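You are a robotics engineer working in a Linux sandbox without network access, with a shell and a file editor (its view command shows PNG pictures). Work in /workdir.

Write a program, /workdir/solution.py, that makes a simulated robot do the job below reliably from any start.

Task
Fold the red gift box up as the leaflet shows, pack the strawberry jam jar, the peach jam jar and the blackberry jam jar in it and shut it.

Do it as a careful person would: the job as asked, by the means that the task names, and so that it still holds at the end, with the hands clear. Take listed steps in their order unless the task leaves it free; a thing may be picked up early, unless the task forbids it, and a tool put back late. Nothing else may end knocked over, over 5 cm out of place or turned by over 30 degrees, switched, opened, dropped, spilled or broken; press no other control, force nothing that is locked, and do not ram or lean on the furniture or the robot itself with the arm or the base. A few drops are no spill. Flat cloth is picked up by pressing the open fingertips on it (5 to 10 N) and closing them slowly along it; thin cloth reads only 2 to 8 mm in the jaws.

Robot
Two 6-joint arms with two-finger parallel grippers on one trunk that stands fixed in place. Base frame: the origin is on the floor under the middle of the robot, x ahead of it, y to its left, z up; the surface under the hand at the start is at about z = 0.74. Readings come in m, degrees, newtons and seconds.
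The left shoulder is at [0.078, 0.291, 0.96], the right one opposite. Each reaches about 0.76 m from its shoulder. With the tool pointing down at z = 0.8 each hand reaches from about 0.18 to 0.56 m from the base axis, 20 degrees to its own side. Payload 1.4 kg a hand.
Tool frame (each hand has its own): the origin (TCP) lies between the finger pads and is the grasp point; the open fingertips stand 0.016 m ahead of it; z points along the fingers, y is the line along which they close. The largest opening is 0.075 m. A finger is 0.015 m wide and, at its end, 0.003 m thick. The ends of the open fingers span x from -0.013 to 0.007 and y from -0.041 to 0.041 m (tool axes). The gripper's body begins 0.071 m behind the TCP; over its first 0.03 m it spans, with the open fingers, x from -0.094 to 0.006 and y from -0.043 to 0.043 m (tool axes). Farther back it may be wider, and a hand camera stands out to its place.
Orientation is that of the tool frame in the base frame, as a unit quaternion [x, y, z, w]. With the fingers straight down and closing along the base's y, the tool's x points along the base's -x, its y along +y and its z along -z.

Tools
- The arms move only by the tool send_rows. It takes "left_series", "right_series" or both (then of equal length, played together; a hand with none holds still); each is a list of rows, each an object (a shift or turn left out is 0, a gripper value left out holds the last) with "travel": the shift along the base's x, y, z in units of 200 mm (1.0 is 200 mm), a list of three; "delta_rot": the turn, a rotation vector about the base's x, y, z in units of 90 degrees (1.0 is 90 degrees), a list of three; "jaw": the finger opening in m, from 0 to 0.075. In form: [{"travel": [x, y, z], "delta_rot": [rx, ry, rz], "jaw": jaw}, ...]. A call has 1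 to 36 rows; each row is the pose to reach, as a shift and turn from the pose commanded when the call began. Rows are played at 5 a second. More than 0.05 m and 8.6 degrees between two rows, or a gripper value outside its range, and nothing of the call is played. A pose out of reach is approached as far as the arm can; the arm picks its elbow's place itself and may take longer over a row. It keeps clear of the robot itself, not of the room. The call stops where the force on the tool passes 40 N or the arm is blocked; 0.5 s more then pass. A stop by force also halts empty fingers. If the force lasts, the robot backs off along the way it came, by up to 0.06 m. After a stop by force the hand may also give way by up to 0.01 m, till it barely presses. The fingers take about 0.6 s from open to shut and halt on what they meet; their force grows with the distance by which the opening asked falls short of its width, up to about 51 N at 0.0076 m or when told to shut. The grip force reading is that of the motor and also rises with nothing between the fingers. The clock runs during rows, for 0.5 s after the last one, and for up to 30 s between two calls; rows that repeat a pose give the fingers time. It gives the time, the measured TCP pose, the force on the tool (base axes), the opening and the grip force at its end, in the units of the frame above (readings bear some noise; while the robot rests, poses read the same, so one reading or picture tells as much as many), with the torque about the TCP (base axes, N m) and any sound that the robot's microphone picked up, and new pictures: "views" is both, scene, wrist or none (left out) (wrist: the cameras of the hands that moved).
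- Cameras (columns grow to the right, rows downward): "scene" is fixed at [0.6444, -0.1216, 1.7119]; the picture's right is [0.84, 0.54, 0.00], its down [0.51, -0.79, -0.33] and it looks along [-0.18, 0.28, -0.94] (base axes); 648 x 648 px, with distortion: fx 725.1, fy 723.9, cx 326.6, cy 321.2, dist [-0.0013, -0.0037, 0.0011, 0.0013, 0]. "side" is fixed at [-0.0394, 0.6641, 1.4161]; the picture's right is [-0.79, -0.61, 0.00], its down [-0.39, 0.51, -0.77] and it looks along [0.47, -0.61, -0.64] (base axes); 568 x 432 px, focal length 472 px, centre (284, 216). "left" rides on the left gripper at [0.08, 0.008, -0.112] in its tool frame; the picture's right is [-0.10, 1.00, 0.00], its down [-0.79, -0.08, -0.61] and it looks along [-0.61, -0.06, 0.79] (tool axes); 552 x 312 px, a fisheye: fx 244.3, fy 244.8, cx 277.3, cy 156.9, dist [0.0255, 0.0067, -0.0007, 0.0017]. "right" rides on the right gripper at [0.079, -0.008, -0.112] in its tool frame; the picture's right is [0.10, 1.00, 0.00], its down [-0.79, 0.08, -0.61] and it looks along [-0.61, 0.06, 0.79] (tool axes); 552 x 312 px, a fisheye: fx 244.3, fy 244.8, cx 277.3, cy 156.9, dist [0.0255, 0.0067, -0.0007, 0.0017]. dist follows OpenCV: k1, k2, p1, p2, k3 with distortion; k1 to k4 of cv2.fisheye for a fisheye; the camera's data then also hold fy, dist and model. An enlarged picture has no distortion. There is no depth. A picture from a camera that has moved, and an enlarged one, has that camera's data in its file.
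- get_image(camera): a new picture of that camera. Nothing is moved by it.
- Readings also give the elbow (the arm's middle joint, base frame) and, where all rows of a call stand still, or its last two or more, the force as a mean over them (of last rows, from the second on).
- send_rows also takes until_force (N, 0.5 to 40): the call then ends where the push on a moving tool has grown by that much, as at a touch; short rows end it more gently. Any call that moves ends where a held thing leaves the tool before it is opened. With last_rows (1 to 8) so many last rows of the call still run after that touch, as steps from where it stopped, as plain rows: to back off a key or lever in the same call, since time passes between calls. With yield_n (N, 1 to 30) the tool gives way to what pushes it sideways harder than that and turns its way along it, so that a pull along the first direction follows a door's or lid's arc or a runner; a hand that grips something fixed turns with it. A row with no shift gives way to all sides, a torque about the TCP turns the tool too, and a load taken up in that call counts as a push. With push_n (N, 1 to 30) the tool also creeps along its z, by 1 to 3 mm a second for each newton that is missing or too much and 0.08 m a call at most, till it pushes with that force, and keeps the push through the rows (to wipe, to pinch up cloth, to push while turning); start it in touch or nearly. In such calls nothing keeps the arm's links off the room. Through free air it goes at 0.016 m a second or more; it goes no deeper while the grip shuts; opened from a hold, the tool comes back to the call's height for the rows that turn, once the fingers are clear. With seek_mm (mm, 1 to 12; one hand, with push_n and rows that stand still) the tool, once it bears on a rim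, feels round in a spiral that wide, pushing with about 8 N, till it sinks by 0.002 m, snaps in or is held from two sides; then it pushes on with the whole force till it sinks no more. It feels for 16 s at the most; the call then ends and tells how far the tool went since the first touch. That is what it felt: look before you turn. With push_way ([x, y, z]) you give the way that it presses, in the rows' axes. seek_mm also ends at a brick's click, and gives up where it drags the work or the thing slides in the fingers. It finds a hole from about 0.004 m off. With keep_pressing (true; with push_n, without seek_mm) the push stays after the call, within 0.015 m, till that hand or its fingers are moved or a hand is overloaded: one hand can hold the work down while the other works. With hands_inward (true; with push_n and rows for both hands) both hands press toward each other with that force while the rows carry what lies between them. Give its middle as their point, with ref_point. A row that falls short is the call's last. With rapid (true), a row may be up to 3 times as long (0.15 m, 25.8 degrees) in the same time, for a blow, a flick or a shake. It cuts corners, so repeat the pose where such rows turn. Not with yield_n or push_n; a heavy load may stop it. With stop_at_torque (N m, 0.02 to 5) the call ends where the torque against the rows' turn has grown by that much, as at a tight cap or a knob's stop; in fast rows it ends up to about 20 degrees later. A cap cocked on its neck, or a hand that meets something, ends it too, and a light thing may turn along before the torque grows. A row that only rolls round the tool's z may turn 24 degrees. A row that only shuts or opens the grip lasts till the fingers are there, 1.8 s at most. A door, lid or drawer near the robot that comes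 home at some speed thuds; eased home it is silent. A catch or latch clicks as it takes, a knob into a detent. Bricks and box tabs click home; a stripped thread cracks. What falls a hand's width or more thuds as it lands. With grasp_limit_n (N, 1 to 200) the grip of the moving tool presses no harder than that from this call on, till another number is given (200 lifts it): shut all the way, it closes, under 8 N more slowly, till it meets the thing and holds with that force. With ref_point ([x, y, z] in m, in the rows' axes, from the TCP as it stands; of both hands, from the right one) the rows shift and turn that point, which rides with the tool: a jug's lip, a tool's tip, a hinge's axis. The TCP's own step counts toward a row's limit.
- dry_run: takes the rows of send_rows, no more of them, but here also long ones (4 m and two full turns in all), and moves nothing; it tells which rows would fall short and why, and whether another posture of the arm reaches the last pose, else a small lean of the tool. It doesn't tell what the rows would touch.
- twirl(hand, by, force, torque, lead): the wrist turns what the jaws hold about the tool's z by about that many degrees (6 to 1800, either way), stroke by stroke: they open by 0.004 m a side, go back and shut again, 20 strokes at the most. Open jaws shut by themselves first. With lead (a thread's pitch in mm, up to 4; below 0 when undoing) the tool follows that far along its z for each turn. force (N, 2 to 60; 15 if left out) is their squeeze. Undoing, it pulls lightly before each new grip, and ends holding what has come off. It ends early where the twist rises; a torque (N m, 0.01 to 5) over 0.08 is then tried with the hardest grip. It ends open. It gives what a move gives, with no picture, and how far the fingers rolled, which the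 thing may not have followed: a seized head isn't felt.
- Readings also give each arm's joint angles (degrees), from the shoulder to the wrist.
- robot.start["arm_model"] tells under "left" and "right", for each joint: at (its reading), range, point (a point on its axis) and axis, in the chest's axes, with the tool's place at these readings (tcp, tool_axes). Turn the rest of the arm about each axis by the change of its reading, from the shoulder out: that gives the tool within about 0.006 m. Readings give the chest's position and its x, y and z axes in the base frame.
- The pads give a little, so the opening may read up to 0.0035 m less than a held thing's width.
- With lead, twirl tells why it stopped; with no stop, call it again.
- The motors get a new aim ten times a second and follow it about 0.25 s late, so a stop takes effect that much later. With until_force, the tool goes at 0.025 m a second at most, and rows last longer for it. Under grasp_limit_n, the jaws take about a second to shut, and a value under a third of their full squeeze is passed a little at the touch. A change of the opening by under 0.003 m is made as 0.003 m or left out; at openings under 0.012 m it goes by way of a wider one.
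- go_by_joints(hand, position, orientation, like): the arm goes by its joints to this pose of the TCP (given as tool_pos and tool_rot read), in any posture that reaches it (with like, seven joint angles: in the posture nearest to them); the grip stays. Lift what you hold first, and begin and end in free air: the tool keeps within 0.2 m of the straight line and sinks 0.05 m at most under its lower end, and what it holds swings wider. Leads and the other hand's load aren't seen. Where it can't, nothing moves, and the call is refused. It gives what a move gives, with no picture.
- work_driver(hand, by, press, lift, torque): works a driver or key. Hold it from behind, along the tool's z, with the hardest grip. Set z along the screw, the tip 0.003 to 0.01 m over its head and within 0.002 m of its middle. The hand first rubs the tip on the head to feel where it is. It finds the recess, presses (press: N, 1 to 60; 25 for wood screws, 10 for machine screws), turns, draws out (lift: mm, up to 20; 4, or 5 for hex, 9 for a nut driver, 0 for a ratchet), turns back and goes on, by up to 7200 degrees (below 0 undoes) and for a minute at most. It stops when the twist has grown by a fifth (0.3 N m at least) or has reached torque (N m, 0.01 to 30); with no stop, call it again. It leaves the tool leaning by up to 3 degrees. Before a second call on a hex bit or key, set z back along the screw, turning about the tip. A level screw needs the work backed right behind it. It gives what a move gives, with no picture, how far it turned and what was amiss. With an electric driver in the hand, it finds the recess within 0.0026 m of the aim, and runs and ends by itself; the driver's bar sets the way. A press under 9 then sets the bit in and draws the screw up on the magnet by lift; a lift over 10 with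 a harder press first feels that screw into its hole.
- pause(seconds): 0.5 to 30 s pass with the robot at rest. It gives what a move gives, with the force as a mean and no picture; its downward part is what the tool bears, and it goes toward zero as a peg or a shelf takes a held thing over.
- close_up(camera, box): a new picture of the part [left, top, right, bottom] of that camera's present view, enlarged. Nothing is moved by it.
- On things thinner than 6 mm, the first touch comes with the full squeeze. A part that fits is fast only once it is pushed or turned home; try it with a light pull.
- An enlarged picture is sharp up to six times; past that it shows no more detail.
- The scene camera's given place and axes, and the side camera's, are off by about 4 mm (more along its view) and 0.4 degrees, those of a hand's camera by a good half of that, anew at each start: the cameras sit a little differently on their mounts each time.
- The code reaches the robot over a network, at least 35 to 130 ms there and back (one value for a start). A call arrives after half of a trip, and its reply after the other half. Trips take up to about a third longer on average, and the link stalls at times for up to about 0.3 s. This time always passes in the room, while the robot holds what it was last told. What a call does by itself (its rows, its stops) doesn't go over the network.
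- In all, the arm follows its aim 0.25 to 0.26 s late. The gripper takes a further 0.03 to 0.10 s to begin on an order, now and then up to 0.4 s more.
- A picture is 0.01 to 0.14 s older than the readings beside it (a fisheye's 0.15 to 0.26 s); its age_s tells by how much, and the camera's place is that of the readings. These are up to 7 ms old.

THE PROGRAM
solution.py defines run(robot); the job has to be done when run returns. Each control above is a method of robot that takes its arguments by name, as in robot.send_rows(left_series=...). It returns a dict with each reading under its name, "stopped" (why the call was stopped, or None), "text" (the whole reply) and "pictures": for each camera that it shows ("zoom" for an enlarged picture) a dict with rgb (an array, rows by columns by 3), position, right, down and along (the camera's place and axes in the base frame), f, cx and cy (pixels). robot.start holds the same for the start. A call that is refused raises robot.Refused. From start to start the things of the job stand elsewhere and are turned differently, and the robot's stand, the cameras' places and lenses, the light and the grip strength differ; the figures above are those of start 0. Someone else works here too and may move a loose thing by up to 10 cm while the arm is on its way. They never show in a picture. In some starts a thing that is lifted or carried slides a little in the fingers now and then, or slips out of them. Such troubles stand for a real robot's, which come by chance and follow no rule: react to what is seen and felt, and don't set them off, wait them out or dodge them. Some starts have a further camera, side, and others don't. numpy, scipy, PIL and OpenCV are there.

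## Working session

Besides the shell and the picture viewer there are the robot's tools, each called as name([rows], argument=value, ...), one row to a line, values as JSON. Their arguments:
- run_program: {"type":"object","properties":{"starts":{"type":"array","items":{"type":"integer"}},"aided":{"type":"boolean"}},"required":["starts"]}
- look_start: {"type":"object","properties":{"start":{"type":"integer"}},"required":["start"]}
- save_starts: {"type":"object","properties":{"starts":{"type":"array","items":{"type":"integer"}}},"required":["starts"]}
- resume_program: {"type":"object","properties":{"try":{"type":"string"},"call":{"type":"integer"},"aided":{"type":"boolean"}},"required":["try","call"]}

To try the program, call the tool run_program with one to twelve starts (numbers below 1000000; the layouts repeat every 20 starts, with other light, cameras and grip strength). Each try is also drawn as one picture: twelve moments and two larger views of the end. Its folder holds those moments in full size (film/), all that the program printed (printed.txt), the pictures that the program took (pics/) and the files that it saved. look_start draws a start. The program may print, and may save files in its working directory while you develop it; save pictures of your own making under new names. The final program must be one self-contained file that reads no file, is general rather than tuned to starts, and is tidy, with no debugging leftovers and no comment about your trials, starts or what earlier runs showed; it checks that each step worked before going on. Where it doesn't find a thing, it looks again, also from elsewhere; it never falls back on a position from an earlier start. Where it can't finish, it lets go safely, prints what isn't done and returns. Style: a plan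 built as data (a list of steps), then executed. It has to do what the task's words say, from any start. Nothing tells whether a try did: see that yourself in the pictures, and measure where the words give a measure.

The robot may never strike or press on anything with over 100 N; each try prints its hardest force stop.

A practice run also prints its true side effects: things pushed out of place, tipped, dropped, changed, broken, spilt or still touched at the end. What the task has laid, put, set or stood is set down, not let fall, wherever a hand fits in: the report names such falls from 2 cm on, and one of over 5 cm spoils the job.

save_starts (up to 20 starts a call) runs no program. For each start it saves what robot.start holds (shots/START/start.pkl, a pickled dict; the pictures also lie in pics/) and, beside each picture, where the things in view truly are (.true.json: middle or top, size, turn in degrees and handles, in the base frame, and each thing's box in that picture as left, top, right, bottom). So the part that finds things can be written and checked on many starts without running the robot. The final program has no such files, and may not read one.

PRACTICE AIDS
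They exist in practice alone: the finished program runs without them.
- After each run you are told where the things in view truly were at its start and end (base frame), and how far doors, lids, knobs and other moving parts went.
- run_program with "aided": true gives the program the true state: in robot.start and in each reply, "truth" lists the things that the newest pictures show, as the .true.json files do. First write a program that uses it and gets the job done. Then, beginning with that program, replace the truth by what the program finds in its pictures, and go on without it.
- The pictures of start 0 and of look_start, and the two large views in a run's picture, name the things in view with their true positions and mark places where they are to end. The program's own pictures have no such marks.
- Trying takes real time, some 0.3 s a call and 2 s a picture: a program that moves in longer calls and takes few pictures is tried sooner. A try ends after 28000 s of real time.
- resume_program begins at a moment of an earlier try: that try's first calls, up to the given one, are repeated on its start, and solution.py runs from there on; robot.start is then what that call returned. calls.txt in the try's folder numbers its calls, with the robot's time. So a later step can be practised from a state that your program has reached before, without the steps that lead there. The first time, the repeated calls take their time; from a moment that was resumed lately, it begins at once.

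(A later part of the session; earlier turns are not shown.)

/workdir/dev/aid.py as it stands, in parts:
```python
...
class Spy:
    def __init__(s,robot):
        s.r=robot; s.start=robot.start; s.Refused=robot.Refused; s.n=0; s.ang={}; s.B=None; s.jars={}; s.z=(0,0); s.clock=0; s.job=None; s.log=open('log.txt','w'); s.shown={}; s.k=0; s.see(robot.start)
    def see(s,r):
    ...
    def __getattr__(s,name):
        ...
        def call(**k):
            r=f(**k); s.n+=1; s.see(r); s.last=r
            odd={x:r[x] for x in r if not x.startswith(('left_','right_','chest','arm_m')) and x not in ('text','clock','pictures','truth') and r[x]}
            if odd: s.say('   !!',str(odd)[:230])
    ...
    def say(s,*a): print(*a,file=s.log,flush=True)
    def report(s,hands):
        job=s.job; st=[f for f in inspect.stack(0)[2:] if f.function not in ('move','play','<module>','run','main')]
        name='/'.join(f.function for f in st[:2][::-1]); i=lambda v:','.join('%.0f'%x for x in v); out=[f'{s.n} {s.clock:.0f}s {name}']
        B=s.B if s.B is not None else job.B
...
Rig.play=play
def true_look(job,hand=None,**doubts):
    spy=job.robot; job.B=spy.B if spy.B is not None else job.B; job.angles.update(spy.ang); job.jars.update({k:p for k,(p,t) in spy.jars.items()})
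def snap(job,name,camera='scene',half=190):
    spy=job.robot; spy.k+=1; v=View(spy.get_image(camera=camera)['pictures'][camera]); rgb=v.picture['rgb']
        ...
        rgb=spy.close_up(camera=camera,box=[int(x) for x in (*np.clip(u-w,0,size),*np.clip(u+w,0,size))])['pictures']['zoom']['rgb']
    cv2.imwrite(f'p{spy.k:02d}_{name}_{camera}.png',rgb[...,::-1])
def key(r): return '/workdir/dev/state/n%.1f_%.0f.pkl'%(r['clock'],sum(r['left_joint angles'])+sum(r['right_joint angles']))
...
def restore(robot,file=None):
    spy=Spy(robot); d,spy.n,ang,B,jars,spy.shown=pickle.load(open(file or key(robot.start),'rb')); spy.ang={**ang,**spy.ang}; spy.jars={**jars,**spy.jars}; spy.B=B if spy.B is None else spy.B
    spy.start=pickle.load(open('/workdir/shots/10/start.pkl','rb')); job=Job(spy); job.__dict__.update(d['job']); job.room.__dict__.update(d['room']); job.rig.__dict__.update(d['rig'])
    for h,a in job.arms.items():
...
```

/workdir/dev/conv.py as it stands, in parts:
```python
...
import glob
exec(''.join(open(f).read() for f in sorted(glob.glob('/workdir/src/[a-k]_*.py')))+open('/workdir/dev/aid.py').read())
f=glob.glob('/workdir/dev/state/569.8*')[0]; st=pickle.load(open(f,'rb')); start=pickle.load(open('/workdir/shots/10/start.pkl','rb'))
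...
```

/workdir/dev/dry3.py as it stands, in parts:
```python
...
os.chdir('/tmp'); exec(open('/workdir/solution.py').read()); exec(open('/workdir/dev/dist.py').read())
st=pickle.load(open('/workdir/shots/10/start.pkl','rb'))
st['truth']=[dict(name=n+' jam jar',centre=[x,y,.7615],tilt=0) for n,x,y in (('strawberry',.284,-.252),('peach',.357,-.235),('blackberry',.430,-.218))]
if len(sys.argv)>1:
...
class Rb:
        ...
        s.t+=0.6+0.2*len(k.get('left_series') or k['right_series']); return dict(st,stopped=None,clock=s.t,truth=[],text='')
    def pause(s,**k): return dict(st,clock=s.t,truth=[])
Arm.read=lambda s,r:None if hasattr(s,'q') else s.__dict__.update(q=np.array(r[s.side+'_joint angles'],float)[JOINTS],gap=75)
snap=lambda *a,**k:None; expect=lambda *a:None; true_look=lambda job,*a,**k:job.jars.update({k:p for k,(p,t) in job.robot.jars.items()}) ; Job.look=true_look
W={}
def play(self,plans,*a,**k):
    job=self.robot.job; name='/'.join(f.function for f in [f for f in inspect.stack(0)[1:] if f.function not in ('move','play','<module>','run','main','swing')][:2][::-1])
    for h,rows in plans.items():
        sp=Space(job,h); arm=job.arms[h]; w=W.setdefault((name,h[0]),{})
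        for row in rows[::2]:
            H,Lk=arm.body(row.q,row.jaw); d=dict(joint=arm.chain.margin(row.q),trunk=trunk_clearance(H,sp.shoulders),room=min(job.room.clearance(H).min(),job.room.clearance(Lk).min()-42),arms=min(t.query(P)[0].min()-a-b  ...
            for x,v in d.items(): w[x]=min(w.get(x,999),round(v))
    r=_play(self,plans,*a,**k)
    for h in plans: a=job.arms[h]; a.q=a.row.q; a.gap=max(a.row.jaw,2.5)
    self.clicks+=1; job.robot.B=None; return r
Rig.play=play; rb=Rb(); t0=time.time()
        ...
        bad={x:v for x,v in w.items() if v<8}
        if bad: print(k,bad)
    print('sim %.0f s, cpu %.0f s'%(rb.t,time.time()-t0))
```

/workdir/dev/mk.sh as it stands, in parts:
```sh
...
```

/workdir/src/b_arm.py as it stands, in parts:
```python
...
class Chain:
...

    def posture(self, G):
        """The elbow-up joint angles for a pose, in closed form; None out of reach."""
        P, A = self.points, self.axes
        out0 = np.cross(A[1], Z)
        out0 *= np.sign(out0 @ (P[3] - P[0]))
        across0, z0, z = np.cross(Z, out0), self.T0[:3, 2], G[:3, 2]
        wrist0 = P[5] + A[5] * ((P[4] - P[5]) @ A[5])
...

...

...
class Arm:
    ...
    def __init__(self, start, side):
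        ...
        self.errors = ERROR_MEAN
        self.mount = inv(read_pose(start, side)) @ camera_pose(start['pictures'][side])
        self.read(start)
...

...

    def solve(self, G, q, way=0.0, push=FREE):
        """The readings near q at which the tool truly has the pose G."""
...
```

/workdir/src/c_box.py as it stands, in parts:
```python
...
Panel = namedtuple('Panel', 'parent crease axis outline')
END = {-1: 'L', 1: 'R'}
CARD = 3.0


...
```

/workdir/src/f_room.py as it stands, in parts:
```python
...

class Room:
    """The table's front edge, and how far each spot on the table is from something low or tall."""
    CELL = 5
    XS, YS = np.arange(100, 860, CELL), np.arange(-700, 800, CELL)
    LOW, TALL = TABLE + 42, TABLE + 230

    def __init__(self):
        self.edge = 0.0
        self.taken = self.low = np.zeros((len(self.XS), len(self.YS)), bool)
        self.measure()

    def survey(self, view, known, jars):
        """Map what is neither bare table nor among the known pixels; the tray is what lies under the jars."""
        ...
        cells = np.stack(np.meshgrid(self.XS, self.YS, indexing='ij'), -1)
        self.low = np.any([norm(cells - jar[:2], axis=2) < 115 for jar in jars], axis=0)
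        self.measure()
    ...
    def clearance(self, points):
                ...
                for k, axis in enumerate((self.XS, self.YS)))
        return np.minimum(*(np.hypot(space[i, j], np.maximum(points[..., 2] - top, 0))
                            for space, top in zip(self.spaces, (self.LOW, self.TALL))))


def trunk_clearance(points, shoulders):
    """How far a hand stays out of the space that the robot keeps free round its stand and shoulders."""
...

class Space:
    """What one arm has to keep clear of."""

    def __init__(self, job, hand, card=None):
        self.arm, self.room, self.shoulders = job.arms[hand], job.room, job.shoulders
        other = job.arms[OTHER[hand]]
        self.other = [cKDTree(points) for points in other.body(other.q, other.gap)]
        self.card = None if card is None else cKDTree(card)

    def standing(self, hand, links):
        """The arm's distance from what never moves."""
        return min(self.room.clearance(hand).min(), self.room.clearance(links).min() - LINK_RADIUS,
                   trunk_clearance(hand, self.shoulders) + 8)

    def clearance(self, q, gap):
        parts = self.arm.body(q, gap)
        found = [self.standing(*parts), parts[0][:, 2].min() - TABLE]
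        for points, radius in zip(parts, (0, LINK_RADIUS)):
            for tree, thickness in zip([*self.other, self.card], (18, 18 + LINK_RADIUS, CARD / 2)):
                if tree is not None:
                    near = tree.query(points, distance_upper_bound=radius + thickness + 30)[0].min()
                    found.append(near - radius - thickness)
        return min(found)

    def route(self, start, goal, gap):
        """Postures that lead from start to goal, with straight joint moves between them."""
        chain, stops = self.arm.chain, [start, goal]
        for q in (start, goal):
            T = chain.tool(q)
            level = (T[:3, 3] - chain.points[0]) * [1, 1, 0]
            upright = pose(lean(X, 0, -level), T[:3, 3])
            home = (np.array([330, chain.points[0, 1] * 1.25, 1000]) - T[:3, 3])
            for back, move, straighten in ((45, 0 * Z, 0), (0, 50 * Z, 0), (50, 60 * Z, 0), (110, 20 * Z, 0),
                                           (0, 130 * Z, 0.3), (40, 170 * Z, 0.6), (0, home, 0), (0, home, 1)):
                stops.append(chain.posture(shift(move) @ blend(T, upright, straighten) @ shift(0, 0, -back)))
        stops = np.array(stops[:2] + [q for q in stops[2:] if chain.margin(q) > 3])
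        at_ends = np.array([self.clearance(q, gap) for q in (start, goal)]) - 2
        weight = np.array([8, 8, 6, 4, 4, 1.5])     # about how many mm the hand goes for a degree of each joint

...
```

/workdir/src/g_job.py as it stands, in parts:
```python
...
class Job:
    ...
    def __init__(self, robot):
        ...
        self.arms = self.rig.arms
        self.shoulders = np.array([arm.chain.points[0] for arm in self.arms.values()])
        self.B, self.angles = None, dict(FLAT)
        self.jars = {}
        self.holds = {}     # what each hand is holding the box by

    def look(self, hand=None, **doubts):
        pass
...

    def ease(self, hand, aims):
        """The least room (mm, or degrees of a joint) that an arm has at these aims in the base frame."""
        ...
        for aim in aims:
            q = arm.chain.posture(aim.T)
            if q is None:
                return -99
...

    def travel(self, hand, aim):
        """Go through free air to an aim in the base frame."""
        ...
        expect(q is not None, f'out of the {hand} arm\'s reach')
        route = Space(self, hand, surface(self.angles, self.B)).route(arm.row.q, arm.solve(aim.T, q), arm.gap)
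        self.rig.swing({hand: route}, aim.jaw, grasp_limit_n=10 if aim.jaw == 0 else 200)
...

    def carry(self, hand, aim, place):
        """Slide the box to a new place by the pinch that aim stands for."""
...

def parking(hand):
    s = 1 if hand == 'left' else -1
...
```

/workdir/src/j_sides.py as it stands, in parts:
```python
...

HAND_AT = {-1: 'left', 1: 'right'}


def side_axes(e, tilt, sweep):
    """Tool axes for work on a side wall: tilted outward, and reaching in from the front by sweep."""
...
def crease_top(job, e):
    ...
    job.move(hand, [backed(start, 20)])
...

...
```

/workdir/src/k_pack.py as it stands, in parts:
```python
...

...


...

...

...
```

```bash
cd /workdir
python3 - <<'E'
p='/workdir/src/b_arm.py'; s=open(p).read()
s=s.replace('''    def solve(self, G, q,''','''    def posture(self, G):
        """About the readings at which the tool truly has the pose G; None out of reach."""
        q = self.chain.posture(G @ shift(0, 0, -10))
        return q if q is None else self.chain.posture(G @ inv(self.true_pose(q)) @ self.chain.tool(q))

    def solve(self, G, q,''')
open(p,'w').write(s)

p='/workdir/src/f_room.py'; s=open(p).read()
s=s.replace('''class Room:
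    """The table's front edge, and how far each spot on the table is from something low or tall."""''','''JAR_WIDTH, JAR_HEIGHT = 42.0, 35.0


class Room:
    """The table's front edge, the loose jars, and how far each spot is from something low or tall."""''')
s=s.replace("LOW, TALL = TABLE + 42, TABLE + 230","LOW, TALL = TABLE + 14, TABLE + 230")
s=s.replace("        self.edge = 0.0\n","        self.edge, self.jars = 0.0, {}\n").replace("def survey(self, view, known, jars):","def survey(self, view, known):").replace("for jar in jars], axis=0)","for jar in self.jars.values()], axis=0)")
s=s.replace('''        return np.minimum(*(np.hypot(space[i, j], np.maximum(points[..., 2] - top, 0))
                            for space, top in zip(self.spaces, (self.LOW, self.TALL))))''','''        things = [(space[i, j], top) for space, top in zip(self.spaces, (self.LOW, self.TALL))]
        things += [(norm(points[..., :2] - top[:2], axis=-1) - JAR_WIDTH / 2, top[2]) for top in self.jars.values()]
        return np.min([np.hypot(np.maximum(beside, 0), np.maximum(points[..., 2] - top, 0))
                       for beside, top in things], axis=0)''')
a=s.index('def trunk_clearance'); b=s.index('    def route(')
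s=s[:a]+'''class Space:
    """What one arm has to keep clear of."""

    def __init__(self, job, hand):
        self.arm, self.room, other = job.arms[hand], job.room, job.arms[OTHER[hand]]
        self.shoulders = np.array([arm.chain.points[0, :2] for arm in job.arms.values()])
        self.trees = [cKDTree(points) for points in (*other.body(other.q, other.gap), surface(job.angles, job.B))]

    def from_trunk(self, q, gap):
        """How far the hand stays out of the space that the robot keeps free round its stand and shoulders."""
        points = apply(self.arm.chain.tool(q), hand_points(round(gap)))
        stand = np.hypot(np.maximum(points[:, 0] - 155, 0), np.maximum(points[:, 2] - 910, 0)) - 28
        columns = np.hypot(cdist(points[:, :2], self.shoulders).min(1), np.maximum(points[:, 2] - 1050, 0)) - 100
        return min(stand.min(), columns.min())

    def ease(self, aims):
        """The least room (mm, or degrees of a joint) that the arm has at these aims, box and other arm aside."""
        least = np.inf
        for aim in aims:
            q, gap = self.arm.posture(aim.T), aim.jaw or 0
            if q is None:
                return -99
            points = apply(aim.T, hand_points(round(gap))[::2])
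            least = min(least, self.arm.chain.margin(q), self.from_trunk(q, gap) + 5,
                        self.room.clearance(points).min() - 3)
        return least

    def clearance(self, q, gap):
        hand, links = self.arm.body(q, gap)
        found = [hand[:, 2].min() - TABLE, self.from_trunk(q, gap) + 8]
        for points, radius in ((hand, 0), (links, LINK_RADIUS)):
            found.append(self.room.clearance(points).min() - radius)
            for tree, thickness in zip(self.trees, (18, 18 + LINK_RADIUS, CARD / 2)):
                near = tree.query(points, distance_upper_bound=radius + thickness + 30)[0].min()
                found.append(near - radius - thickness)
        return min(found)

'''+s[b:]
open(p,'w').write(s)

p='/workdir/src/g_job.py'; s=open(p).read()
s=s.replace("        self.shoulders = np.array([arm.chain.points[0] for arm in self.arms.values()])\n","").replace("        self.jars = {}\n","        self.scene, self.scene_fix = robot.start['pictures']['scene'], np.eye(4)\n        self.done = set()   # what is finished, of all that cannot be seen at a glance\n")
a=s.index('    def ease('); b=s.index('    def travel(')
s=s[:a]+s[b:]
s=s.replace("q = arm.chain.posture(aim.T)\n","q = arm.posture(aim.T)\n").replace("Space(self, hand, surface(self.angles, self.B))","Space(self, hand)")
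s=s.replace('''    def look(self, hand=None, **doubts):''','''    def view(self, camera):
        picture = self.robot.get_image(camera=camera)['pictures'][camera]
        if camera not in HANDS:
            return View(picture, self.scene_fix @ camera_pose(picture))
        arm = self.arms[camera]
        return View(picture, arm.camera(arm.q, arm.row.way, arm.row.push))

    def close_up(self, points):
        """An enlarged scene picture of these points."""
        pixels, size = View(self.scene).project(points), np.array(self.scene['rgb'].shape[1::-1])
        half = min(np.ptp(pixels, axis=0).max() / 2 + 12, size.min() / 2 - 1)
        middle = np.clip((pixels.min(0) + pixels.max(0)) / 2, half, size - 1 - half)
        box = [int(edge) for edge in (*(middle - half), *(middle + half))]
        picture = self.robot.close_up(camera='scene', box=box)['pictures']['zoom']
        return View(picture, self.scene_fix @ camera_pose(picture))

    def look(self, hand=None, **doubts):''')
a=s.index('    def carry('); b=s.index('def parking')
s=s[:a]+'''    def room_for_box(self, B, angles):
        """How far the box at B is from other things, and from tipping off the table."""
        return min(self.room.clearance(surface(angles, B)[::5]).min(), B[0, 3] - self.room.edge - 35)

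    def choose_place(self, station):
        """The place nearest to a station's own at which the box and the arms have room for its work."""
        spaces = {hand: Space(self, hand) for hand in HANDS}
        offsets = np.array(list(product(range(-60, 61, 10), range(-60, 76, 15), (-10, -5, 0, 5, 10))))
        costs = norm(offsets * [0.06, 0.04, 0.25], axis=1)
        best, best_worth = None, -np.inf
        for k in np.argsort(costs):
            B = on_table(*(station.place + offsets[k]))
            worth = min(8, self.room_for_box(B, station.angles) * 2 - 16) - costs[k]
            for hand, aim in station.uses:
                if worth > best_worth:
                    worth = min(worth, spaces[hand].ease([placed(B, aim)]) - costs[k])
            if worth > best_worth:
                best, best_worth = station.place + offsets[k], worth
            if 8 - costs[k] < best_worth:
                break
        return best

    def carry(self, hand, aim, station):
        """Slide the box to a station by the pinch that aim stands for."""
        start, goal, space = place_of(self.B), self.choose_place(station), Space(self, hand)

        def way(lead, turn_lead):
            t = np.linspace(0, 1, 13)[:, None]
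            return [on_table(*place) for place in start + (goal - start) * (1 - (1 - t) ** [1, lead, turn_lead])]

        def room(places):
            return min(15, *(min(self.room_for_box(B, self.angles), space.ease([placed(B, aim)]) + 6)
                             for B in places[1:-1]))
        places = max((way(*leads) for leads in ((1, 1), (2, 1), (4, 0.8), (1, 2), (0.7, 3))), key=room)
        self.B = places[-1]
        self.rig.move(hand, [placed(shift(0, 0, 2.5) @ B, aim) for B in places] + [placed(self.B, aim)], speed=15)


Station = namedtuple('Station', 'place angles uses')    # where the box is wanted, its shape, the hands' poses there


'''+s[b:]
open(p,'w').write(s)

p='/workdir/src/j_sides.py'; s=open(p).read()
s=s.replace("HAND_AT = {-1: 'left', 1: 'right'}\n\n\n","")
s=s.replace("((60, 46, 16, 2.5, 3), (25, 46, 18, 1.5, 3), (10, 43, 20, 1, 2),","((60, 46, 15, 2.5, 2), (25, 46, 18, 1.5, 2), (10, 43, 20, 1, 1.5),")
s=s.replace("def hold_side(job, e, place=None):","def hold_side(job, e, station=None):").replace("to a place by it","to a station by it").replace("    if place is not None:\n        job.carry(hand, Aim(job.tool(hand)), place)","    if station:\n        job.carry(hand, Aim(job.tool(hand)), station)")
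s=s.replace("    job.rig.settle(hand)\n    job.move(hand, [deep_pinch(e, 42, 46, 3)], rest=0)","    job.rig.settle(hand, 2)\n    job.move(hand, [deep_pinch(e, 42, 46, 3)], rest=0)")
open(p,'w').write(s)
p='/workdir/src/c_box.py'; s=open(p).read()
s=s.replace("END = {-1: 'L', 1: 'R'}\n","END = {-1: 'L', 1: 'R'}\nHAND_AT = {-1: 'left', 1: 'right'}\n"); open(p,'w').write(s)

p='/workdir/src/k_pack.py'; s=open(p).read()
s=s.replace("JAR_WIDTH, JAR_HEIGHT = 42.0, 35.0\n","JAR_WEIGHT = np.array([0, 0, 1.0, 0, 0, 0])\n")
s=s.replace("job.ease('right', taking)","space.ease(taking)").replace("job.ease('right', [placed","space.ease([placed").replace("    setting = {tilt:","    space = Space(job, 'right')\n    setting = {tilt:").replace("top = job.jars[name]","top = job.room.jars.pop(name)")
s=s.replace('''    job.move(hand, [raised(down, 42)], speed=12)
    job.rig.settle(hand)
''','''    job.move(hand, [raised(down, 42)._replace(push=JAR_WEIGHT)], speed=12)
    job.rig.settle(hand, 1.5)
''')
a=s.index('def on_wing'); b=s.index('def free_wing')
s=s[:a]+'''def on_wing(e, angles, wing, gap, push=0, reach=33):
    """The front fingertip on a wing's outside, reach from its crease; the other finger is behind the lid."""
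    T = frames({**angles, 'wing' + END[e]: wing})['wing' + END[e]]
    R = rot(X, angles['back'] + angles['lid'] - 90) @ lean(-e * X, 60, e * X)
    point = fingertip(R, -Y, gap + np.interp(wing, [40, 140], [7, 0]), -6)
    return at(apply(T, (e * (79.4 + reach), 156.4, 0)), R, point, push * T[:3, 2], gap)


def on_lid_edge(e, angles, gap):
    """The fingers astride a flat wing, their ends on the lid."""
    R = on_wing(e, angles, 0, 0).T[:3, :3]
    return at(apply(frames(angles)['lid'], (e * 62, 150, CARD / 2)), R, TIP - 6 * X, jaw=gap)


def hold_lid(job, e):
    """Pinch the lid from one side and stand it upright."""
    hand = HAND_AT[e]
    job.approach(hand, backed(on_lid_edge(e, job.angles, 44), 75))
    job.move(hand, [on_lid_edge(e, job.angles, 44)], speed=12)
    job.holds[hand] = 'lid'
    job.pinch(hand, 30)
    job.angles.update(back=86, lid=2)
    job.move(hand, [on_lid_edge(e, job.angles, 0)], speed=6)


def fold_wing(job, e):
    """Fold a wing right over onto the lid, so that it springs back square; keep hold of both."""
    hand = HAND_AT[e]
    job.approach(hand, backed(placed(shift(0, 15, 0), on_wing(e, job.angles, 0, 46)), 45))
    job.move(hand, [placed(shift(0, 15, 0), on_wing(e, job.angles, 0, 46))], rest=0)
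    job.move(hand, [on_wing(e, job.angles, wing, np.interp(wing, [90, 120, 160], [46, 36, 17]),
                            np.interp(wing, [0, 60, 100, 130], [0, 2, 2, 0])) for wing in range(0, 161, 20)], speed=7)
    job.move(hand, [on_wing(e, job.angles, 172, 8)], speed=5, rest=0, grasp_limit_n=12)
    job.holds[hand] = 'wing'
    job.pinch(hand, 12, 4.4, 12)
    job.angles['wing' + END[e]] = 172


'''+s[b:]
s=s.replace("    hand, lid = HAND_AT[e], {'back': job.angles['back'], 'lid': job.angles['lid']}\n    del","    hand = HAND_AT[e]\n    del").replace("path = [on_wing(e, lid, wing, gap)","path = [on_wing(e, job.angles, wing, gap)").replace("= 91\n","= 95\n")
open(p,'w').write(s)
E
cat > src/h_survey.py <<'E'
# ---------------------------------------------------------------- getting ready

def arms_in(job, view):
    """The pixels that the arms may cover."""
    mask = np.zeros(view.red.shape, 'u1')
    for arm in job.arms.values():
        for points, radius in zip(arm.body(arm.q, arm.gap), (25, 65)):
            for pixel, distance in zip(view.project(points), norm(points - view.T[:3, 3], axis=1)):
                centre = tuple(int(c) for c in np.clip(pixel, -999, 1999))
                cv2.circle(mask, centre, int(radius * view.picture['f'] / distance), 1, -1)
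    return mask


def survey(job):
    """Clear the view, find the blank and the jars, and map the table."""
    job.rig.swing({hand: [arm.chain.posture(parking(hand).T)] for hand, arm in job.arms.items()}, OPEN)
    job.scene_fix = np.eye(4)
    view = job.view('scene')
    place, _, _, share = fit_box([view], search_box(view, FLAT), FLAT, {})
    expect(share > 0.5, 'the blank is not in sight')
    job.B = on_table(*place)
    job.true_up()
    zoom = job.close_up(surface(FLAT, job.B))
    T, agreeing = locate_camera(zoom, job.B, (24, 12, 6, 3, 3), [4, 4, 8, 0.4, 0.4, 0.4])
    expect(agreeing > 80, 'the blank does not have the shape in the leaflet')
    job.scene_fix = T @ inv(zoom.T)
    view.T = job.scene_fix @ view.T
    job.find_jars()
    job.room.survey(view, cv2.dilate(view.draw(frames(FLAT, job.B)), np.ones((7, 7))) | arms_in(job, view))


def viewpoints(job, hand, count):
    """Postures, as unlike each other as may be, from which a hand's camera sees most of the blank."""
    arm, space, lens = job.arms[hand], Space(job, hand), View(job.robot.start['pictures'][hand])
    card = surface(FLAT, job.B)[::20]
    middle = (card.mean(0) + [380, 230 if hand == 'left' else 50, TABLE]) / 2
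    size, found = np.array(lens.red.shape[::-1]), []
    for u in np.random.default_rng(0).uniform(-1, 1, (300, 6)):
        aim = at(middle + u[:3] * [90, 90, 22] + 98 * Z, lean(heading(180 * u[3]), 55 * abs(u[4]),
                                                            heading(180 + 100 * u[5])), jaw=OPEN)
        pixels = lens.project(card, aim.T @ arm.mount) / size
        in_sight = (abs(pixels - [0.5, 0.33]) < [0.43, 0.31]).all(1).mean() > 0.5
        if in_sight and space.ease([aim]) > 12 and space.clearance(arm.posture(aim.T), OPEN) > 28:
            found.append(arm.posture(aim.T))
    expect(len(found) >= count, f'the {hand} camera cannot be brought over the blank')
    scaled = np.array(found) * [2, 2, 2, 1, 1, 0.6]
    chosen = [norm(scaled - scaled.mean(0), axis=1).argmin()]
    while len(chosen) < count:
        chosen.append(cdist(scaled, scaled[chosen]).min(1).argmax())
    tour = [arm.q]
    while chosen:
        chosen.sort(key=lambda k: abs(found[k] - tour[-1]).max())
        tour.append(found[chosen.pop(0)])
    return tour[1:]


def calibrate(job, hand):
    """Learn where an arm truly is, from how its camera sees the blank."""
    arm, sightings = job.arms[hand], []
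    job.look()
    B = job.B
    for q in viewpoints(job, hand, 8):
        job.rig.swing({hand: Space(job, hand).route(arm.row.q, q, OPEN)}, rest=3)
        view = job.view(hand)
        for reaches in ((30, 20, 12, 6, 3, 3), (3, 2)):
            view.T, agreeing = locate_camera(view, B, reaches, [10, 10, 10, 3.5, 3.5, 3.5])
        if agreeing > 60:
            sightings.append((arm.q, arm.row.way, view.T))
    job.park(hand)
    job.look()
    expect(apart(B, job.B)[0] < 2 and apart(B, job.B)[1] < 1, 'the blank was moved meanwhile')
    expect(len(sightings) >= 5, f'the {hand} camera hardly saw the blank')

    def misses(errors):
        cameras = [(arm.camera(q, way, errors=errors), T) for q, way, T in sightings]
        return np.hstack([np.r_[C[:3, 3] - T[:3, 3], 2 * turn_of(C[:3, :3] @ T[:3, :3].T)] for C, T in cameras])
    rough = solve_robustly(misses, ERROR_MEAN, 20.0, ERROR_SPREAD * 20, ERROR_MEAN, rounds=2)[0]
    errors, miss, _ = solve_robustly(misses, rough, 0.7, ERROR_SPREAD, ERROR_MEAN)
    expect(np.median(abs(miss)) < 0.9, f'the pictures of the {hand} camera disagree')
    arm.errors = errors


# ---------------------------------------------------------------- turning the blank

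def turned(v, angle):
    c, s = cos(angle), sin(angle)
    return np.stack([v[..., 0] * c - v[..., 1] * s, v[..., 0] * s + v[..., 1] * c], -1)


def slide(spot, way, step=15, count=12):
    """The places (x, y, yaw) that the blank goes through while it is pushed square on at a spot of its edge."""
    middle, gyration = np.array([0, 45]), 135
    lever = spot - middle
    spin = (lever[0] * way[1] - lever[1] * way[0]) / gyration ** 2
    scale = step / norm(way + spin * turned(lever, 90))
    yaws = np.degrees(spin * scale * np.arange(count + 1))
    steps = turned((way - spin * turned(middle, 90)) * scale, (yaws[1:] + yaws[:-1]) / 2)
    return np.c_[np.vstack([(0, 0), steps.cumsum(0)]), yaws]


PUSH_SPOTS, PUSH_WAYS = np.array([((e * x, y), (e * u, v)) for e in END for x, y, u, v in (
    (185, -42.1, 0, 1), (185, 42.1, 0, -1), (211, 22, -1, 0), (211, -22, -1, 0), (129.4, -66, -1, 0),
    (129.4, 66, -1, 0), (74.6, 207, -1, 0), (100, 180.1, -0.33, -0.94), (30, 245.2, 0, -1), (10, 245.2, 0, -1),
    (28, -104.2, 0, 1), (55, -104.2, 0, 1), (82, -104.2, 0, 1))]).swapaxes(0, 1)
SLIDES = np.array([slide(*push) for push in zip(PUSH_SPOTS, PUSH_WAYS)])
HULL = polyline([*(corners := cv2.convexHull(surface(FLAT)[:, :2].astype('f4'))[:, 0]), corners[0]], 40)


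def at_edge(push, step, side, off=3, height=0.5):
    """The shut fingertips off a spot of the edge, after so many steps of the push."""
    way, (x, y, yaw) = np.r_[PUSH_WAYS[push], 0], SLIDES[push, step]
    aim = at(np.r_[PUSH_SPOTS[push], height] - off * way, lean(way, 0, side * np.cross(way, Z)), jaw=0)
    return placed(pose(rot(Z, yaw), (x, y, 0)), aim)


def plan_push(job, goal):
    """The first of a few pushes that bring the blank nearest to the goal: (spot, steps, camera side), or None."""
    def cost(places):
        return norm((places - goal) * [1, 0.7, 2.6], axis=-1)

    def on_map(places, points):
        flat = places[..., None, :2] + turned(points, places[..., None, 2])
        return np.concatenate([flat, np.full((*flat.shape[:-1], 1), TABLE)], -1)

    def room(places):
        return np.minimum(job.room.clearance(on_map(places, HULL)).min(-1) - 12, places[..., 0] - job.room.edge - 50)
    space, now = Space(job, 'left'), place_of(job.B)
    ease = np.array([[[space.ease([placed(job.B, at_edge(push, step, side, 12, height))])
                       for step, height in ((0, 50), (0, 1), (4, 1), (8, 1), (12, 1))] for side in (-1, 1)]
                     for push in range(len(SLIDES))])
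    ease = np.minimum.accumulate(ease, axis=2)[..., 1 + (np.arange(13) + 3) // 4]
    floor = min(0, room(now)) - 2
    states, firsts, best = now[None], [None], (cost(now), None)
    for level in range(4):
        start = states[:, None, None]
        places = np.concatenate([start[..., :2] + turned(SLIDES[..., :2], start[..., 2]),
                                 start[..., 2:] + SLIDES[..., 2:]], -1)
        finger = on_map(places, (PUSH_SPOTS - 15 * PUSH_WAYS)[:, None, None])[..., 0, :]
        fine = (room(places) > floor) & (finger[..., 0] > job.room.edge + 5)
        if level:
            fine &= (finger[..., 0] > 235) & (norm(finger[..., :2] - space.shoulders[0], axis=-1) < 455)
            fine &= job.room.clearance(finger) > 45
        else:
            fine &= ease.max(1) > 4
        costs = np.where(np.logical_and.accumulate(fine, -1) & (np.arange(13) > 0), cost(places), np.inf)
        kept = {}
        for index in zip(*np.unravel_index(np.argsort(costs, None)[:2000], costs.shape)):
            if costs[index] < np.inf and len(kept) < 40:
                kept.setdefault(tuple((places[index] / [25, 25, 8]).round()), index)
        if not kept:
            break
        states = np.array([places[index] for index in kept.values()])
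        firsts = [firsts[k] or (push, steps, 2 * ease[push, :, steps].argmax() - 1) for k, push, steps in kept.values()]
        best = min(best, (cost(states[0]) + 8 * (level + 1), firsts[0]), key=lambda option: option[0])
    return best[1]


def turn_blank(job, station):
    """Push the flat blank by its edges until it lies at the station."""
    hand, goal = 'left', job.choose_place(station)
    job.look()
    for _ in range(14):
        plan = plan_push(job, goal)
        if plan is None:
            break
        push, steps, side = plan
        before = job.B
        job.travel(hand, placed(job.B, at_edge(push, 0, side, 12, 40)))
        job.look(hand)
        if apart(before, job.B)[0] > 12:
            continue
        job.move(hand, [at_edge(push, 0, side, 12, 4)])
        job.rig.settle(hand)
        job.move(hand, [at_edge(push, 0, side, 12)], speed=3)
        job.move(hand, [at_edge(push, step, side) for step in range(steps + 1)], speed=8, rest=3)
        job.move(hand, [at_edge(push, steps, side, 8, 3), at_edge(push, steps, side, 8, 50)], rest=0)
        x, y, yaw = SLIDES[push, steps]
        job.B = job.B @ pose(rot(Z, yaw), (x, y, 0))
        job.look()
    spaces = {hand: Space(job, hand) for hand in HANDS}
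    expect(all(spaces[hand].ease([placed(job.B, aim)]) > -2 for hand, aim in station.uses),
           'the blank does not lie where the hands can work on it')


E
cat > src/i_walls.py <<'E'
# ---------------------------------------------------------------- the long walls

CREASES = {'front': (-25, 68), 'tuck': (8, 62), 'innerL': (-5, 72), 'innerR': (-5, 72)}    # where along, opening


def on_crease(panel, roll, height, gap, press=0, inset=4.6, jaw=None):
    """One fingertip just inside a flat flap's crease, the other beyond its free edge, rolled about the first."""
    crease, out, _ = face(panel, FLAT)
    sweep, camera = (27, -Y) if 'inner' in panel else (0, -X)
    level = lean(-camera, sweep, camera)
    spot = crease * [1, 1, 0] - inset * out - CREASES[panel][0] * camera + height * Z
    return at(spot, rot(np.cross(out, Z), roll) @ level, fingertip(level, -out, gap, 6 * (sweep > 0)),
              -press * Z, gap if jaw is None else jaw)


def lift_flap(job, panel):
    """Bend a flat flap up far enough that a finger will fit under it.

    One finger presses beside the crease, the other squeezes the free edge, and the hand rolls.
    """
    hand, gap = 'left', CREASES[panel][1]
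    arm, (crease, out, _) = job.arms[hand], face(panel, FLAT)
    job.approach(hand, on_crease(panel, -3.2, 60, gap))
    job.move(hand, [on_crease(panel, -3.2, 8, gap)])
    job.rig.settle(hand)
    down = on_crease(panel, -3.2, 4, gap)
    middle = at(np.zeros(3), down.T[:3, :3], TIP + 6 * X * ('inner' in panel), -15 * Z)
    job.move(hand, [down, down._replace(push=middle.push)], speed=2)
    job.rig.grip(hand, 0, 7, rows=5)
    held = job.rig.grip(hand, 0, 10, rows=3)
    inset = (crease - apply(job.tool(hand), fingertip(down.T[:3, :3], -out, held))) @ out
    roll = 55 if held > gap - 18 else 0
    job.move(hand, [on_crease(panel, r, 4 + 2 * sin(r), held, 15, inset, 0) for r in np.linspace(0, roll, 5)[1:]],
             spin=3)
    lifted = roll and arm.gap > held - 12
    job.move(hand, [on_crease(panel, roll, 8, held, 0, inset, 0)], speed=3, rest=0, grasp_limit_n=10)
    job.rig.grip(hand, OPEN)
    job.move(hand, [on_crease(panel, 0.8 * roll, 40, OPEN, 0, -8), on_crease(panel, 0.4 * roll, 85, OPEN, 0, -8)],
             rest=0)
    expect(lifted, f'the edge of the {panel} flap slipped off the finger')
    job.angles[panel] = 20


class Pinch(namedtuple('Pinch', 'panel x reach upright')):
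    """A grip on a flap, at x along the box and reach from the crease; upright is the tool's axes when it stands."""

    def aim(self, angles, down=0, slope=None, off=0, jaw=0):
        crease, along, normal = face(self.panel, angles)
        slope = sum(angles.get(name, 0) for name in lineage(self.panel)) if slope is None else slope
        return at(crease + self.x * X + self.reach * along + off * normal,
                  rot(PANELS[self.panel].axis, slope - 90) @ self.upright, np.zeros(3), -down * Z, jaw)

    def astride(self, angle):
        return self.aim({self.panel: angle}, slope=40, off=1.3, jaw=20)

    def take(self, job, hand):
        """Get the fingers round the flap as it lies, a little raised, and lift it to 40 degrees."""
        job.approach(hand, raised(backed(self.astride(20), 45), 25))
        astride = self.astride(job.angles[self.panel])
        job.move(hand, [backed(astride, 45), backed(astride, 35)])
        job.rig.settle(hand, 1.2)
        job.move(hand, [astride], speed=8, rest=0)
        job.move(hand, [self.aim({self.panel: 37}, slope=40, jaw=12), self.aim({self.panel: 40}, jaw=12)], speed=5)
        job.holds[hand] = self.panel
        job.pinch(hand, 30)


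FRONT_PINCH = Pinch('front', 30, 50.6, lean(X, 25, -X))
TUCK_PINCH = Pinch('tuck', 8, 43.6, lean(X, 42, -X))
CLAMPS = {e: Pinch('front', 60 * e, 46, lean(-e * X, 32, e * X)) for e in END}


def raise_front(job, station):
    """Fold the front wall well past upright, so that it springs back to about upright; then move the box on."""
    hand = 'left'
    FRONT_PINCH.take(job, hand)
    job.move(hand, [FRONT_PINCH.aim({'front': angle}, 4) for angle in np.linspace(40, 146, 20)], spin=4)
    expect(job.arms[hand].gap > 1.2, 'the front wall slipped out of the fingers')
    job.move(hand, [FRONT_PINCH.aim({'front': angle}) for angle in np.linspace(135, 83, 8)], spin=4, rest=0)
    job.angles['front'] = 83
    job.carry(hand, FRONT_PINCH.aim(job.angles), station)
    job.let_go(hand)


def on_base(height, press=0):
    return at(np.array([80, 7, height]), lean(Y, 38, -X), force=-press * Z, jaw=0)


def back_shape(angle):
    """How lid and tuck flap give while the back wall is raised by them."""
    return {'back': angle, 'lid': np.interp(angle, [0, 15, 100, 143], [0, 11, 6, 0]),
            'tuck': np.interp(angle, [0, 15, 50, 100, 143], [40, 30, 25, 5, 8])}


def raise_back(job, station):
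    """Fold the back wall over by the tuck flap while the other hand holds the base down; then move the box on."""
    hand = 'left'
    if 'right' not in job.holds:
        job.approach('right', on_base(75))
        job.move('right', [on_base(10)])
        job.move('right', [on_base(5.8), on_base(5.8, 11)], speed=3)
        job.holds['right'] = 'base'
    TUCK_PINCH.take(job, hand)
    job.move(hand, [*(TUCK_PINCH.aim(back_shape(angle)) for angle in np.linspace(0, 102, 28)),
                    TUCK_PINCH.aim(back_shape(104), 5)], spin=4)
    expect(job.arms[hand].gap > 1.2, 'the tuck flap slipped out of the fingers')
    job.angles.update(back_shape(104))
    job.park('right')
    job.move(hand, [TUCK_PINCH.aim(back_shape(angle), 4) for angle in np.linspace(106, 150, 14)], spin=4)
    job.angles.update(back=80, lid=0, tuck=22)
    job.move(hand, [*(TUCK_PINCH.aim(back_shape(angle)) for angle in np.linspace(143, 105, 6)),
                    TUCK_PINCH.aim(job.angles)], spin=4, rest=0)
    job.carry(hand, TUCK_PINCH.aim(job.angles), station)
    job.let_go(hand)


def clamp_front(job, e, station=None):
    """Pinch the front wall near one end and stand it upright; slide the box to a station and hold it down."""
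    hand, clamp = HAND_AT[e], CLAMPS[e]
    job.let_go(OTHER[hand])
    job.travel(OTHER[hand], placed(job.B, beside(-e)))
    job.approach(hand, raised(backed(clamp.aim(job.angles, jaw=30), 50), 15))
    astride = clamp.aim(job.angles, jaw=30)
    job.move(hand, [backed(astride, 45), astride], speed=12)
    job.holds[hand] = 'front'
    job.pinch(hand, 200)
    job.angles['front'] = 90
    job.move(hand, [clamp.aim(job.angles)], speed=6, rest=0)
    if station:
        job.carry(hand, clamp.aim(job.angles), station)
    job.move(hand, [clamp.aim(job.angles, 8)], speed=6)


def beside(e):
    """A place to wait, off one end of the box."""
    return at(np.array([e * 215, 10, 150]), lean((-e, 0.5), 20, (e * 0.7, -1)))


# ---------------------------------------------------------------- the ears

def on_ear(e, wall, angle, wall_angle=None):
    """The shut fingertips on the outside of an ear that is folded by angle; before it if the angle is 0."""
    def way(azimuth):
        return np.array([-e * cos(azimuth), sin(azimuth), 0])
    if wall == 'back':
        f, lead, slope = 1, 38, np.interp(angle, [0, 40, 90, 130, 165], [80, 88, 80, 64, 56])
        azimuth, camera, tilt = (np.interp(angle, [0, 20, 50, 80, 120, 170], values) for values in (
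            [15, 28, 40, 45, 48, 48], [275, 283, 295, 295, 270, 245], [57, 57, 55, 55, 55, 53]))
    else:
        f, lead, slope = -1, 22, 88
        azimuth, camera, tilt = np.interp(angle, [90, 160], [5, -22]), *((185, 45) if e > 0 else (355, 30))
    ear = f'{wall} ear{END[e]}'
    T = frames({wall: wall_angle or slope, ear: angle})[ear]
    spot = apply(T, (e * (87.4 + np.interp(angle, [70, 130], [26, 31])), f * 73.6, CARD / 2))
    spot += -T[:3, 2] * np.interp(angle, [110, 170], [5, 2]) if angle else [0, f * lead, 2]
    push = np.interp(angle, [0, 5, 20, 150, 175], [0, 1, 2.3, 2.3, 1])
    return at(spot, lean(way(azimuth), tilt, way(camera)), force=push * T[:3, 2], jaw=0)


def fold_ear(job, e, wall):
    """Sweep an ear round until it lies against its wall, so that it springs back square."""
    hand, f = HAND_AT[e], 1 if wall == 'back' else -1
    job.approach(hand, placed(shift(35 * e, 12 * f, 35), on_ear(e, wall, 0, job.angles[wall])))
    job.move(hand, [on_ear(e, wall, 0, job.angles[wall])])
    sweep = [on_ear(e, wall, angle) for angle in np.linspace(5, 177 - 5 * f, 12)]
    job.move(hand, sweep, speed=8)
    R = sweep[-1].T[:3, :3]
    job.move(hand, [at(np.array(spot), R) for spot in ((66 * e, 14 * f, 38), (76 * e, 4 * f, 66), (130 * e, 0, 90))],
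             rest=0)
    job.angles[f'{wall} ear{END[e]}'] = 91
    if wall == 'back':
        job.angles['back'] = 60


def behind_lid(y):
    return at(np.array([-50, y, 125]), rot(X, 8) @ lean(X, 35, -X), jaw=0)


def straighten_back(job):
    """Draw the lid forward until the back wall stands on its ears."""
    job.approach('left', behind_lid(168))
    job.move('left', [behind_lid(42)], speed=12)
    job.move('left', [behind_lid(125)], speed=14, rest=0)
    job.angles['back'] = 80


E
cat > src/y_plan.py <<'E'
# ---------------------------------------------------------------- the plan

def uses(hand, *aims):
    return [(hand, aim) for aim in aims]


def crease_uses(panel):
    gap = CREASES[panel][1]
    return uses('left', on_crease(panel, -3, 60, gap), on_crease(panel, -3, 4, gap), on_crease(panel, 55, 6, gap))


def pinch_uses(pinch, shapes):
    return uses('left', raised(backed(pinch.astride(20), 45), 25), pinch.astride(20), *map(pinch.aim, shapes))


def end_uses(e):
    """The poses of the hand that folds the ears and creases the flap at one end, and of the one that holds."""
    ears = [on_ear(e, wall, angle) for wall in ('front', 'back') for angle in (0, 50, 90, 130, 175)]
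    return uses(HAND_AT[-e], CLAMPS[-e].aim({'front': 90}), backed(CLAMPS[-e].aim({'front': 80}, jaw=30), 50)) + uses(
        HAND_AT[e], *ears, on_ear(e, 'back', 0, 60), scoop(e, 0, 20, 32, 16, 5), backed(scoop(e, 0, 20, 32, 16, 5), 50),
        scoop(e, 70, 55, 32, 22), deep_pinch(e, 42, 50, 60), deep_pinch(e, 0, 105, 0))


def roll_uses(e):
    return uses(HAND_AT[e], prop(e, 22, 22, OPEN, 11, 25), prop(e, 88, 62, OPEN, 10, 25), prop(e, 97, -7, 9, 36))


WALLS_UP = {'front': 85, 'back': 80, 'tuck': 20}
BUILT = {**WALLS_UP, **{name + end: 90 for name in ('front ear', 'back ear', 'outer', 'top', 'inner') for end in 'LR'}}
UPRIGHT = {'back': 86, 'lid': 2}
SLOTS = {'strawberry': 48, 'peach': 0, 'blackberry': -48}

FOR_FRONT = Station(np.array([375, 220, -5]), FLAT, crease_uses('front') + pinch_uses(
    FRONT_PINCH, [{'front': angle} for angle in (90, 120, 146)]))
FOR_BACK = Station(np.array([385, 160, -24]), {'front': 83}, crease_uses('tuck') + uses(
    'right', on_base(6), on_base(75)) + pinch_uses(TUCK_PINCH, map(back_shape, (30, 65, 100, 125, 150))))
FOR_FLAPS = Station(np.array([375, 225, -90]), WALLS_UP, crease_uses('innerL') + crease_uses('innerR') + uses(
    'left', TUCK_PINCH.aim(WALLS_UP)) + end_uses(1))
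FOR_SIDES = Station(np.array([390, 220, -81]), {**WALLS_UP, 'outerR': 22, 'topR': 46, 'innerR': 17},
                    end_uses(-1) + roll_uses(-1) + roll_uses(1) + uses('left', behind_lid(168), behind_lid(42)))
FOR_JARS = Station(np.array([385, 100, -90]), BUILT, uses('right', prop(1, 90, 0, 9, 30), *(
    raised(in_slot(slot, 35 if slot > 0 else 45), up) for slot in SLOTS.values() for up in (0, 75))) + [
    (HAND_AT[e], aim) for e in END for aim in (backed(on_wing(e, UPRIGHT, 0, 46), 45), on_wing(e, UPRIGHT, 90, 46),
                                               on_wing(e, UPRIGHT, 172, 8))])

Step = namedtuple('Step', 'what action arguments', defaults=((),))
PLAN = [
    Step('find the blank and the jars', survey),
    Step('calibrate the right arm', calibrate, ('right',)),
    Step('calibrate the left arm', calibrate, ('left',)),
    Step('turn the blank', turn_blank, (FOR_FRONT,)),
    Step('lift the front wall', lift_flap, ('front',)),
    Step('fold the front wall up', raise_front, (FOR_BACK,)),
    Step('lift the tuck flap', lift_flap, ('tuck',)),
    Step('fold the back wall up', raise_back, (FOR_FLAPS,)),
    Step('lift the right flap', lift_flap, ('innerR',)),
    Step('lift the left flap', lift_flap, ('innerL',)),
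    Step('hold the box on the left', clamp_front, (-1,)),
    Step('fold the right back ear in', fold_ear, (1, 'back')),
    Step('fold the right front ear in', fold_ear, (1, 'front')),
    Step('crease the right flap', crease_top, (1,)),
    Step('hold the box on the right', clamp_front, (1, FOR_SIDES)),
    Step('fold the left back ear in', fold_ear, (-1, 'back')),
    Step('fold the left front ear in', fold_ear, (-1, 'front')),
    Step('crease the left flap', crease_top, (-1,)),
    Step('stand the back wall upright', straighten_back),
    Step('roll the left wall in', roll_side, (-1,)),
    Step('roll the right wall in', roll_side, (1,)),
    Step('clear the left hand', Job.park, ('left',)),
    Step('bring the box to the jars', hold_side, (1, FOR_JARS)),
    *(Step(f'pack the {name} jam jar', pack_jar, (name, slot)) for name, slot in SLOTS.items()),
    Step('hold the lid', hold_lid, (-1,)),
    Step('fold the right wing', fold_wing, (1,)),
    Step('fold the left wing', fold_wing, (-1,)),
]


E
python3 - <<'E'
p='/workdir/dev/aid.py'; s=open(p).read()
s=s.replace("if x not in ('text'","if x not in ('text'").replace("and x not in ('text','clock','pictures','truth') and r[x]}","and x not in ('text','clock','pictures','truth') and 'joints allow' not in x and r[x]}")
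s=s.replace("('move','play','<module>','run','main')","('move','play','<module>','run','main','_run_code','swing','grip','perform')")
s=s.replace("    def report(s,hands):\n","    def report(s,hands):\n        if any(f.function=='calibrate' for f in inspect.stack(0)): return\n")
a=s.index('def true_look'); b=s.index('def snap')
s=s[:a]+'''SAVE=True
def true_look(job,hand=None,**doubts):
    spy=job.robot; guess=(place_of(job.B),dict(job.angles))
    if SAVE and not (hand is None and job.angles==FLAT and spy.n>30 and spy.n%3):
        views=[job.close_up(surface(job.angles,job.B))]+([job.view(hand)] if hand else [])
        arms={h:(a.now,a.gap,a.body(a.q,a.gap)[1]) for h,a in job.arms.items()}
        pickle.dump(dict(views=[({**v.picture,'rgb':cv2.imencode('.png',v.picture['rgb'])[1]},v.T) for v in views],guess=guess,B=spy.B,ang=dict(spy.ang),jars=dict(spy.jars),step=spy.step,arms=arms),open('look%03d.pkl'%spy.n,'wb'))
    job.B=spy.B if spy.B is not None else job.B; job.angles.update(spy.ang); job.room.jars.update({k:p for k,(p,t) in spy.jars.items() if k in job.room.jars})
def true_up(job): job.B=job.robot.B
def true_jars(job): job.room.jars={k:p for k,(p,t) in job.robot.jars.items()}
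Job.true_up=true_up
def perform(job,steps):
    spy=job.robot; spy.job=job
    for k in steps:
        step=PLAN[k]; spy.step=k; spy.say('##',k,step.what,job.B is not None and place_of(job.B).round())
        try: step.action(job,*step.arguments)
        except Trouble as t:
            print('TROUBLE',k,step.what,t); spy.say('TROUBLE',t); snap(job,'trouble'); return False
        if k>1: mark(job)
    return True
'''+s[b:]
s=s.replace("s.k=0; s.see","s.k=0; s.step=0; s.see").replace("cv2.imwrite(f'p{spy.k:02d}","cv2.imwrite(f'p{spy.n:03d}")
s=s.replace("    spy.start=pickle.load(open('/workdir/shots/10/start.pkl','rb')); job=Job(spy);","    spy.start=pickle.load(open('/workdir/shots/10/start.pkl','rb')); job=Job(spy);")
open(p,'w').write(s)
p='/workdir/dev/dry3.py'; s=open(p).read()
s=s.replace("trunk=trunk_clearance(H,sp.shoulders)","trunk=sp.from_trunk(row.q,row.jaw)").replace("zip(sp.other,(0,42))","zip(sp.trees,(0,42))")
s=s.replace("true_look=lambda job,*a,**k:job.jars.update({k:p for k,(p,t) in job.robot.jars.items()}) ; Job.look=true_look","true_look=lambda job,*a,**k:None")
s=s.replace("st=pickle.load(open('/workdir/shots/10/start.pkl','rb'))\n","N=os.environ.get('S','10'); L=pickle.load(open(f'/workdir/runs/066_start{N}/log.pkl','rb')); st=L['start']\n")
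s=s.replace("st['truth']=[dict(name=n+' jam jar',centre=[x,y,.7615],tilt=0) for n,x,y in (('strawberry',.284,-.252),('peach',.357,-.235),('blackberry',.430,-.218))]","import json; st['truth']=[t for f in glob.glob(f'/workdir/shots/{N}/pics/*.true.json') for t in json.load(open(f))['things'] if 'now' not in t]")
s=s.replace("    def pause(s","    def get_image(s,camera): return dict(pictures=L['scene']['pictures'])\n    def close_up(s,**k): return dict(pictures=L['zoom']['pictures'])\n    def pause(s")
s=s.replace("W={}\n","W={}; PLAN[1:3]=[Step('cal',lambda job:None)]*2; mark=lambda *a:None\n").replace("job=self.robot.job; name=","job=self.robot.job\n    if job.B is None: job.B=job.robot.B\n    name=").replace("('move','play','<module>','run','main','swing')][:2][::-1])","('move','play','<module>','run','main','swing','grip','perform')][:2][::-1]); name=str(self.robot.step)+name").replace("self.clicks+=1; job.robot.B=None; return r","self.clicks+=1; return r").replace("a.gap=max(a.row.jaw,2.5)","a.gap=max(a.row.jaw,2.5) if a.row.jaw or 'lift_flap' not in name else 58")
s=s.replace("if v<8}","if v<2}").replace("if bad: print(k,bad)","if bad: print(*k,bad,end='; ')").replace("    print('sim","    print(); print(*[l.split()[1]+l[l.index('['):].strip().replace(' ','') for l in open('log.txt') if l[:5] in ('## 3 ','## 4 ','## 6 ','## 8 ','## 15','## 23')],'pushes',sum('turn_blank/travel' in l for l in open('log.txt')))\n    print('sim")
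open(p,'w').write(s)
E
cat > dev/x2.py <<'E'
def run(robot):
    Job.look=true_look; Job.find_jars=true_jars; job=Job(Spy(robot))
    perform(job,range(len(PLAN)))
E
sh dev/mk.sh x2; python3 dev/dry3.py
```

```text
TROUBLE 7 fold the back wall up no free way for the right arm

3[349.135.-94.] 4[372.218.-5.] 6[385.160.-19.] pushes 0
sim 189 s, cpu 7 s
```

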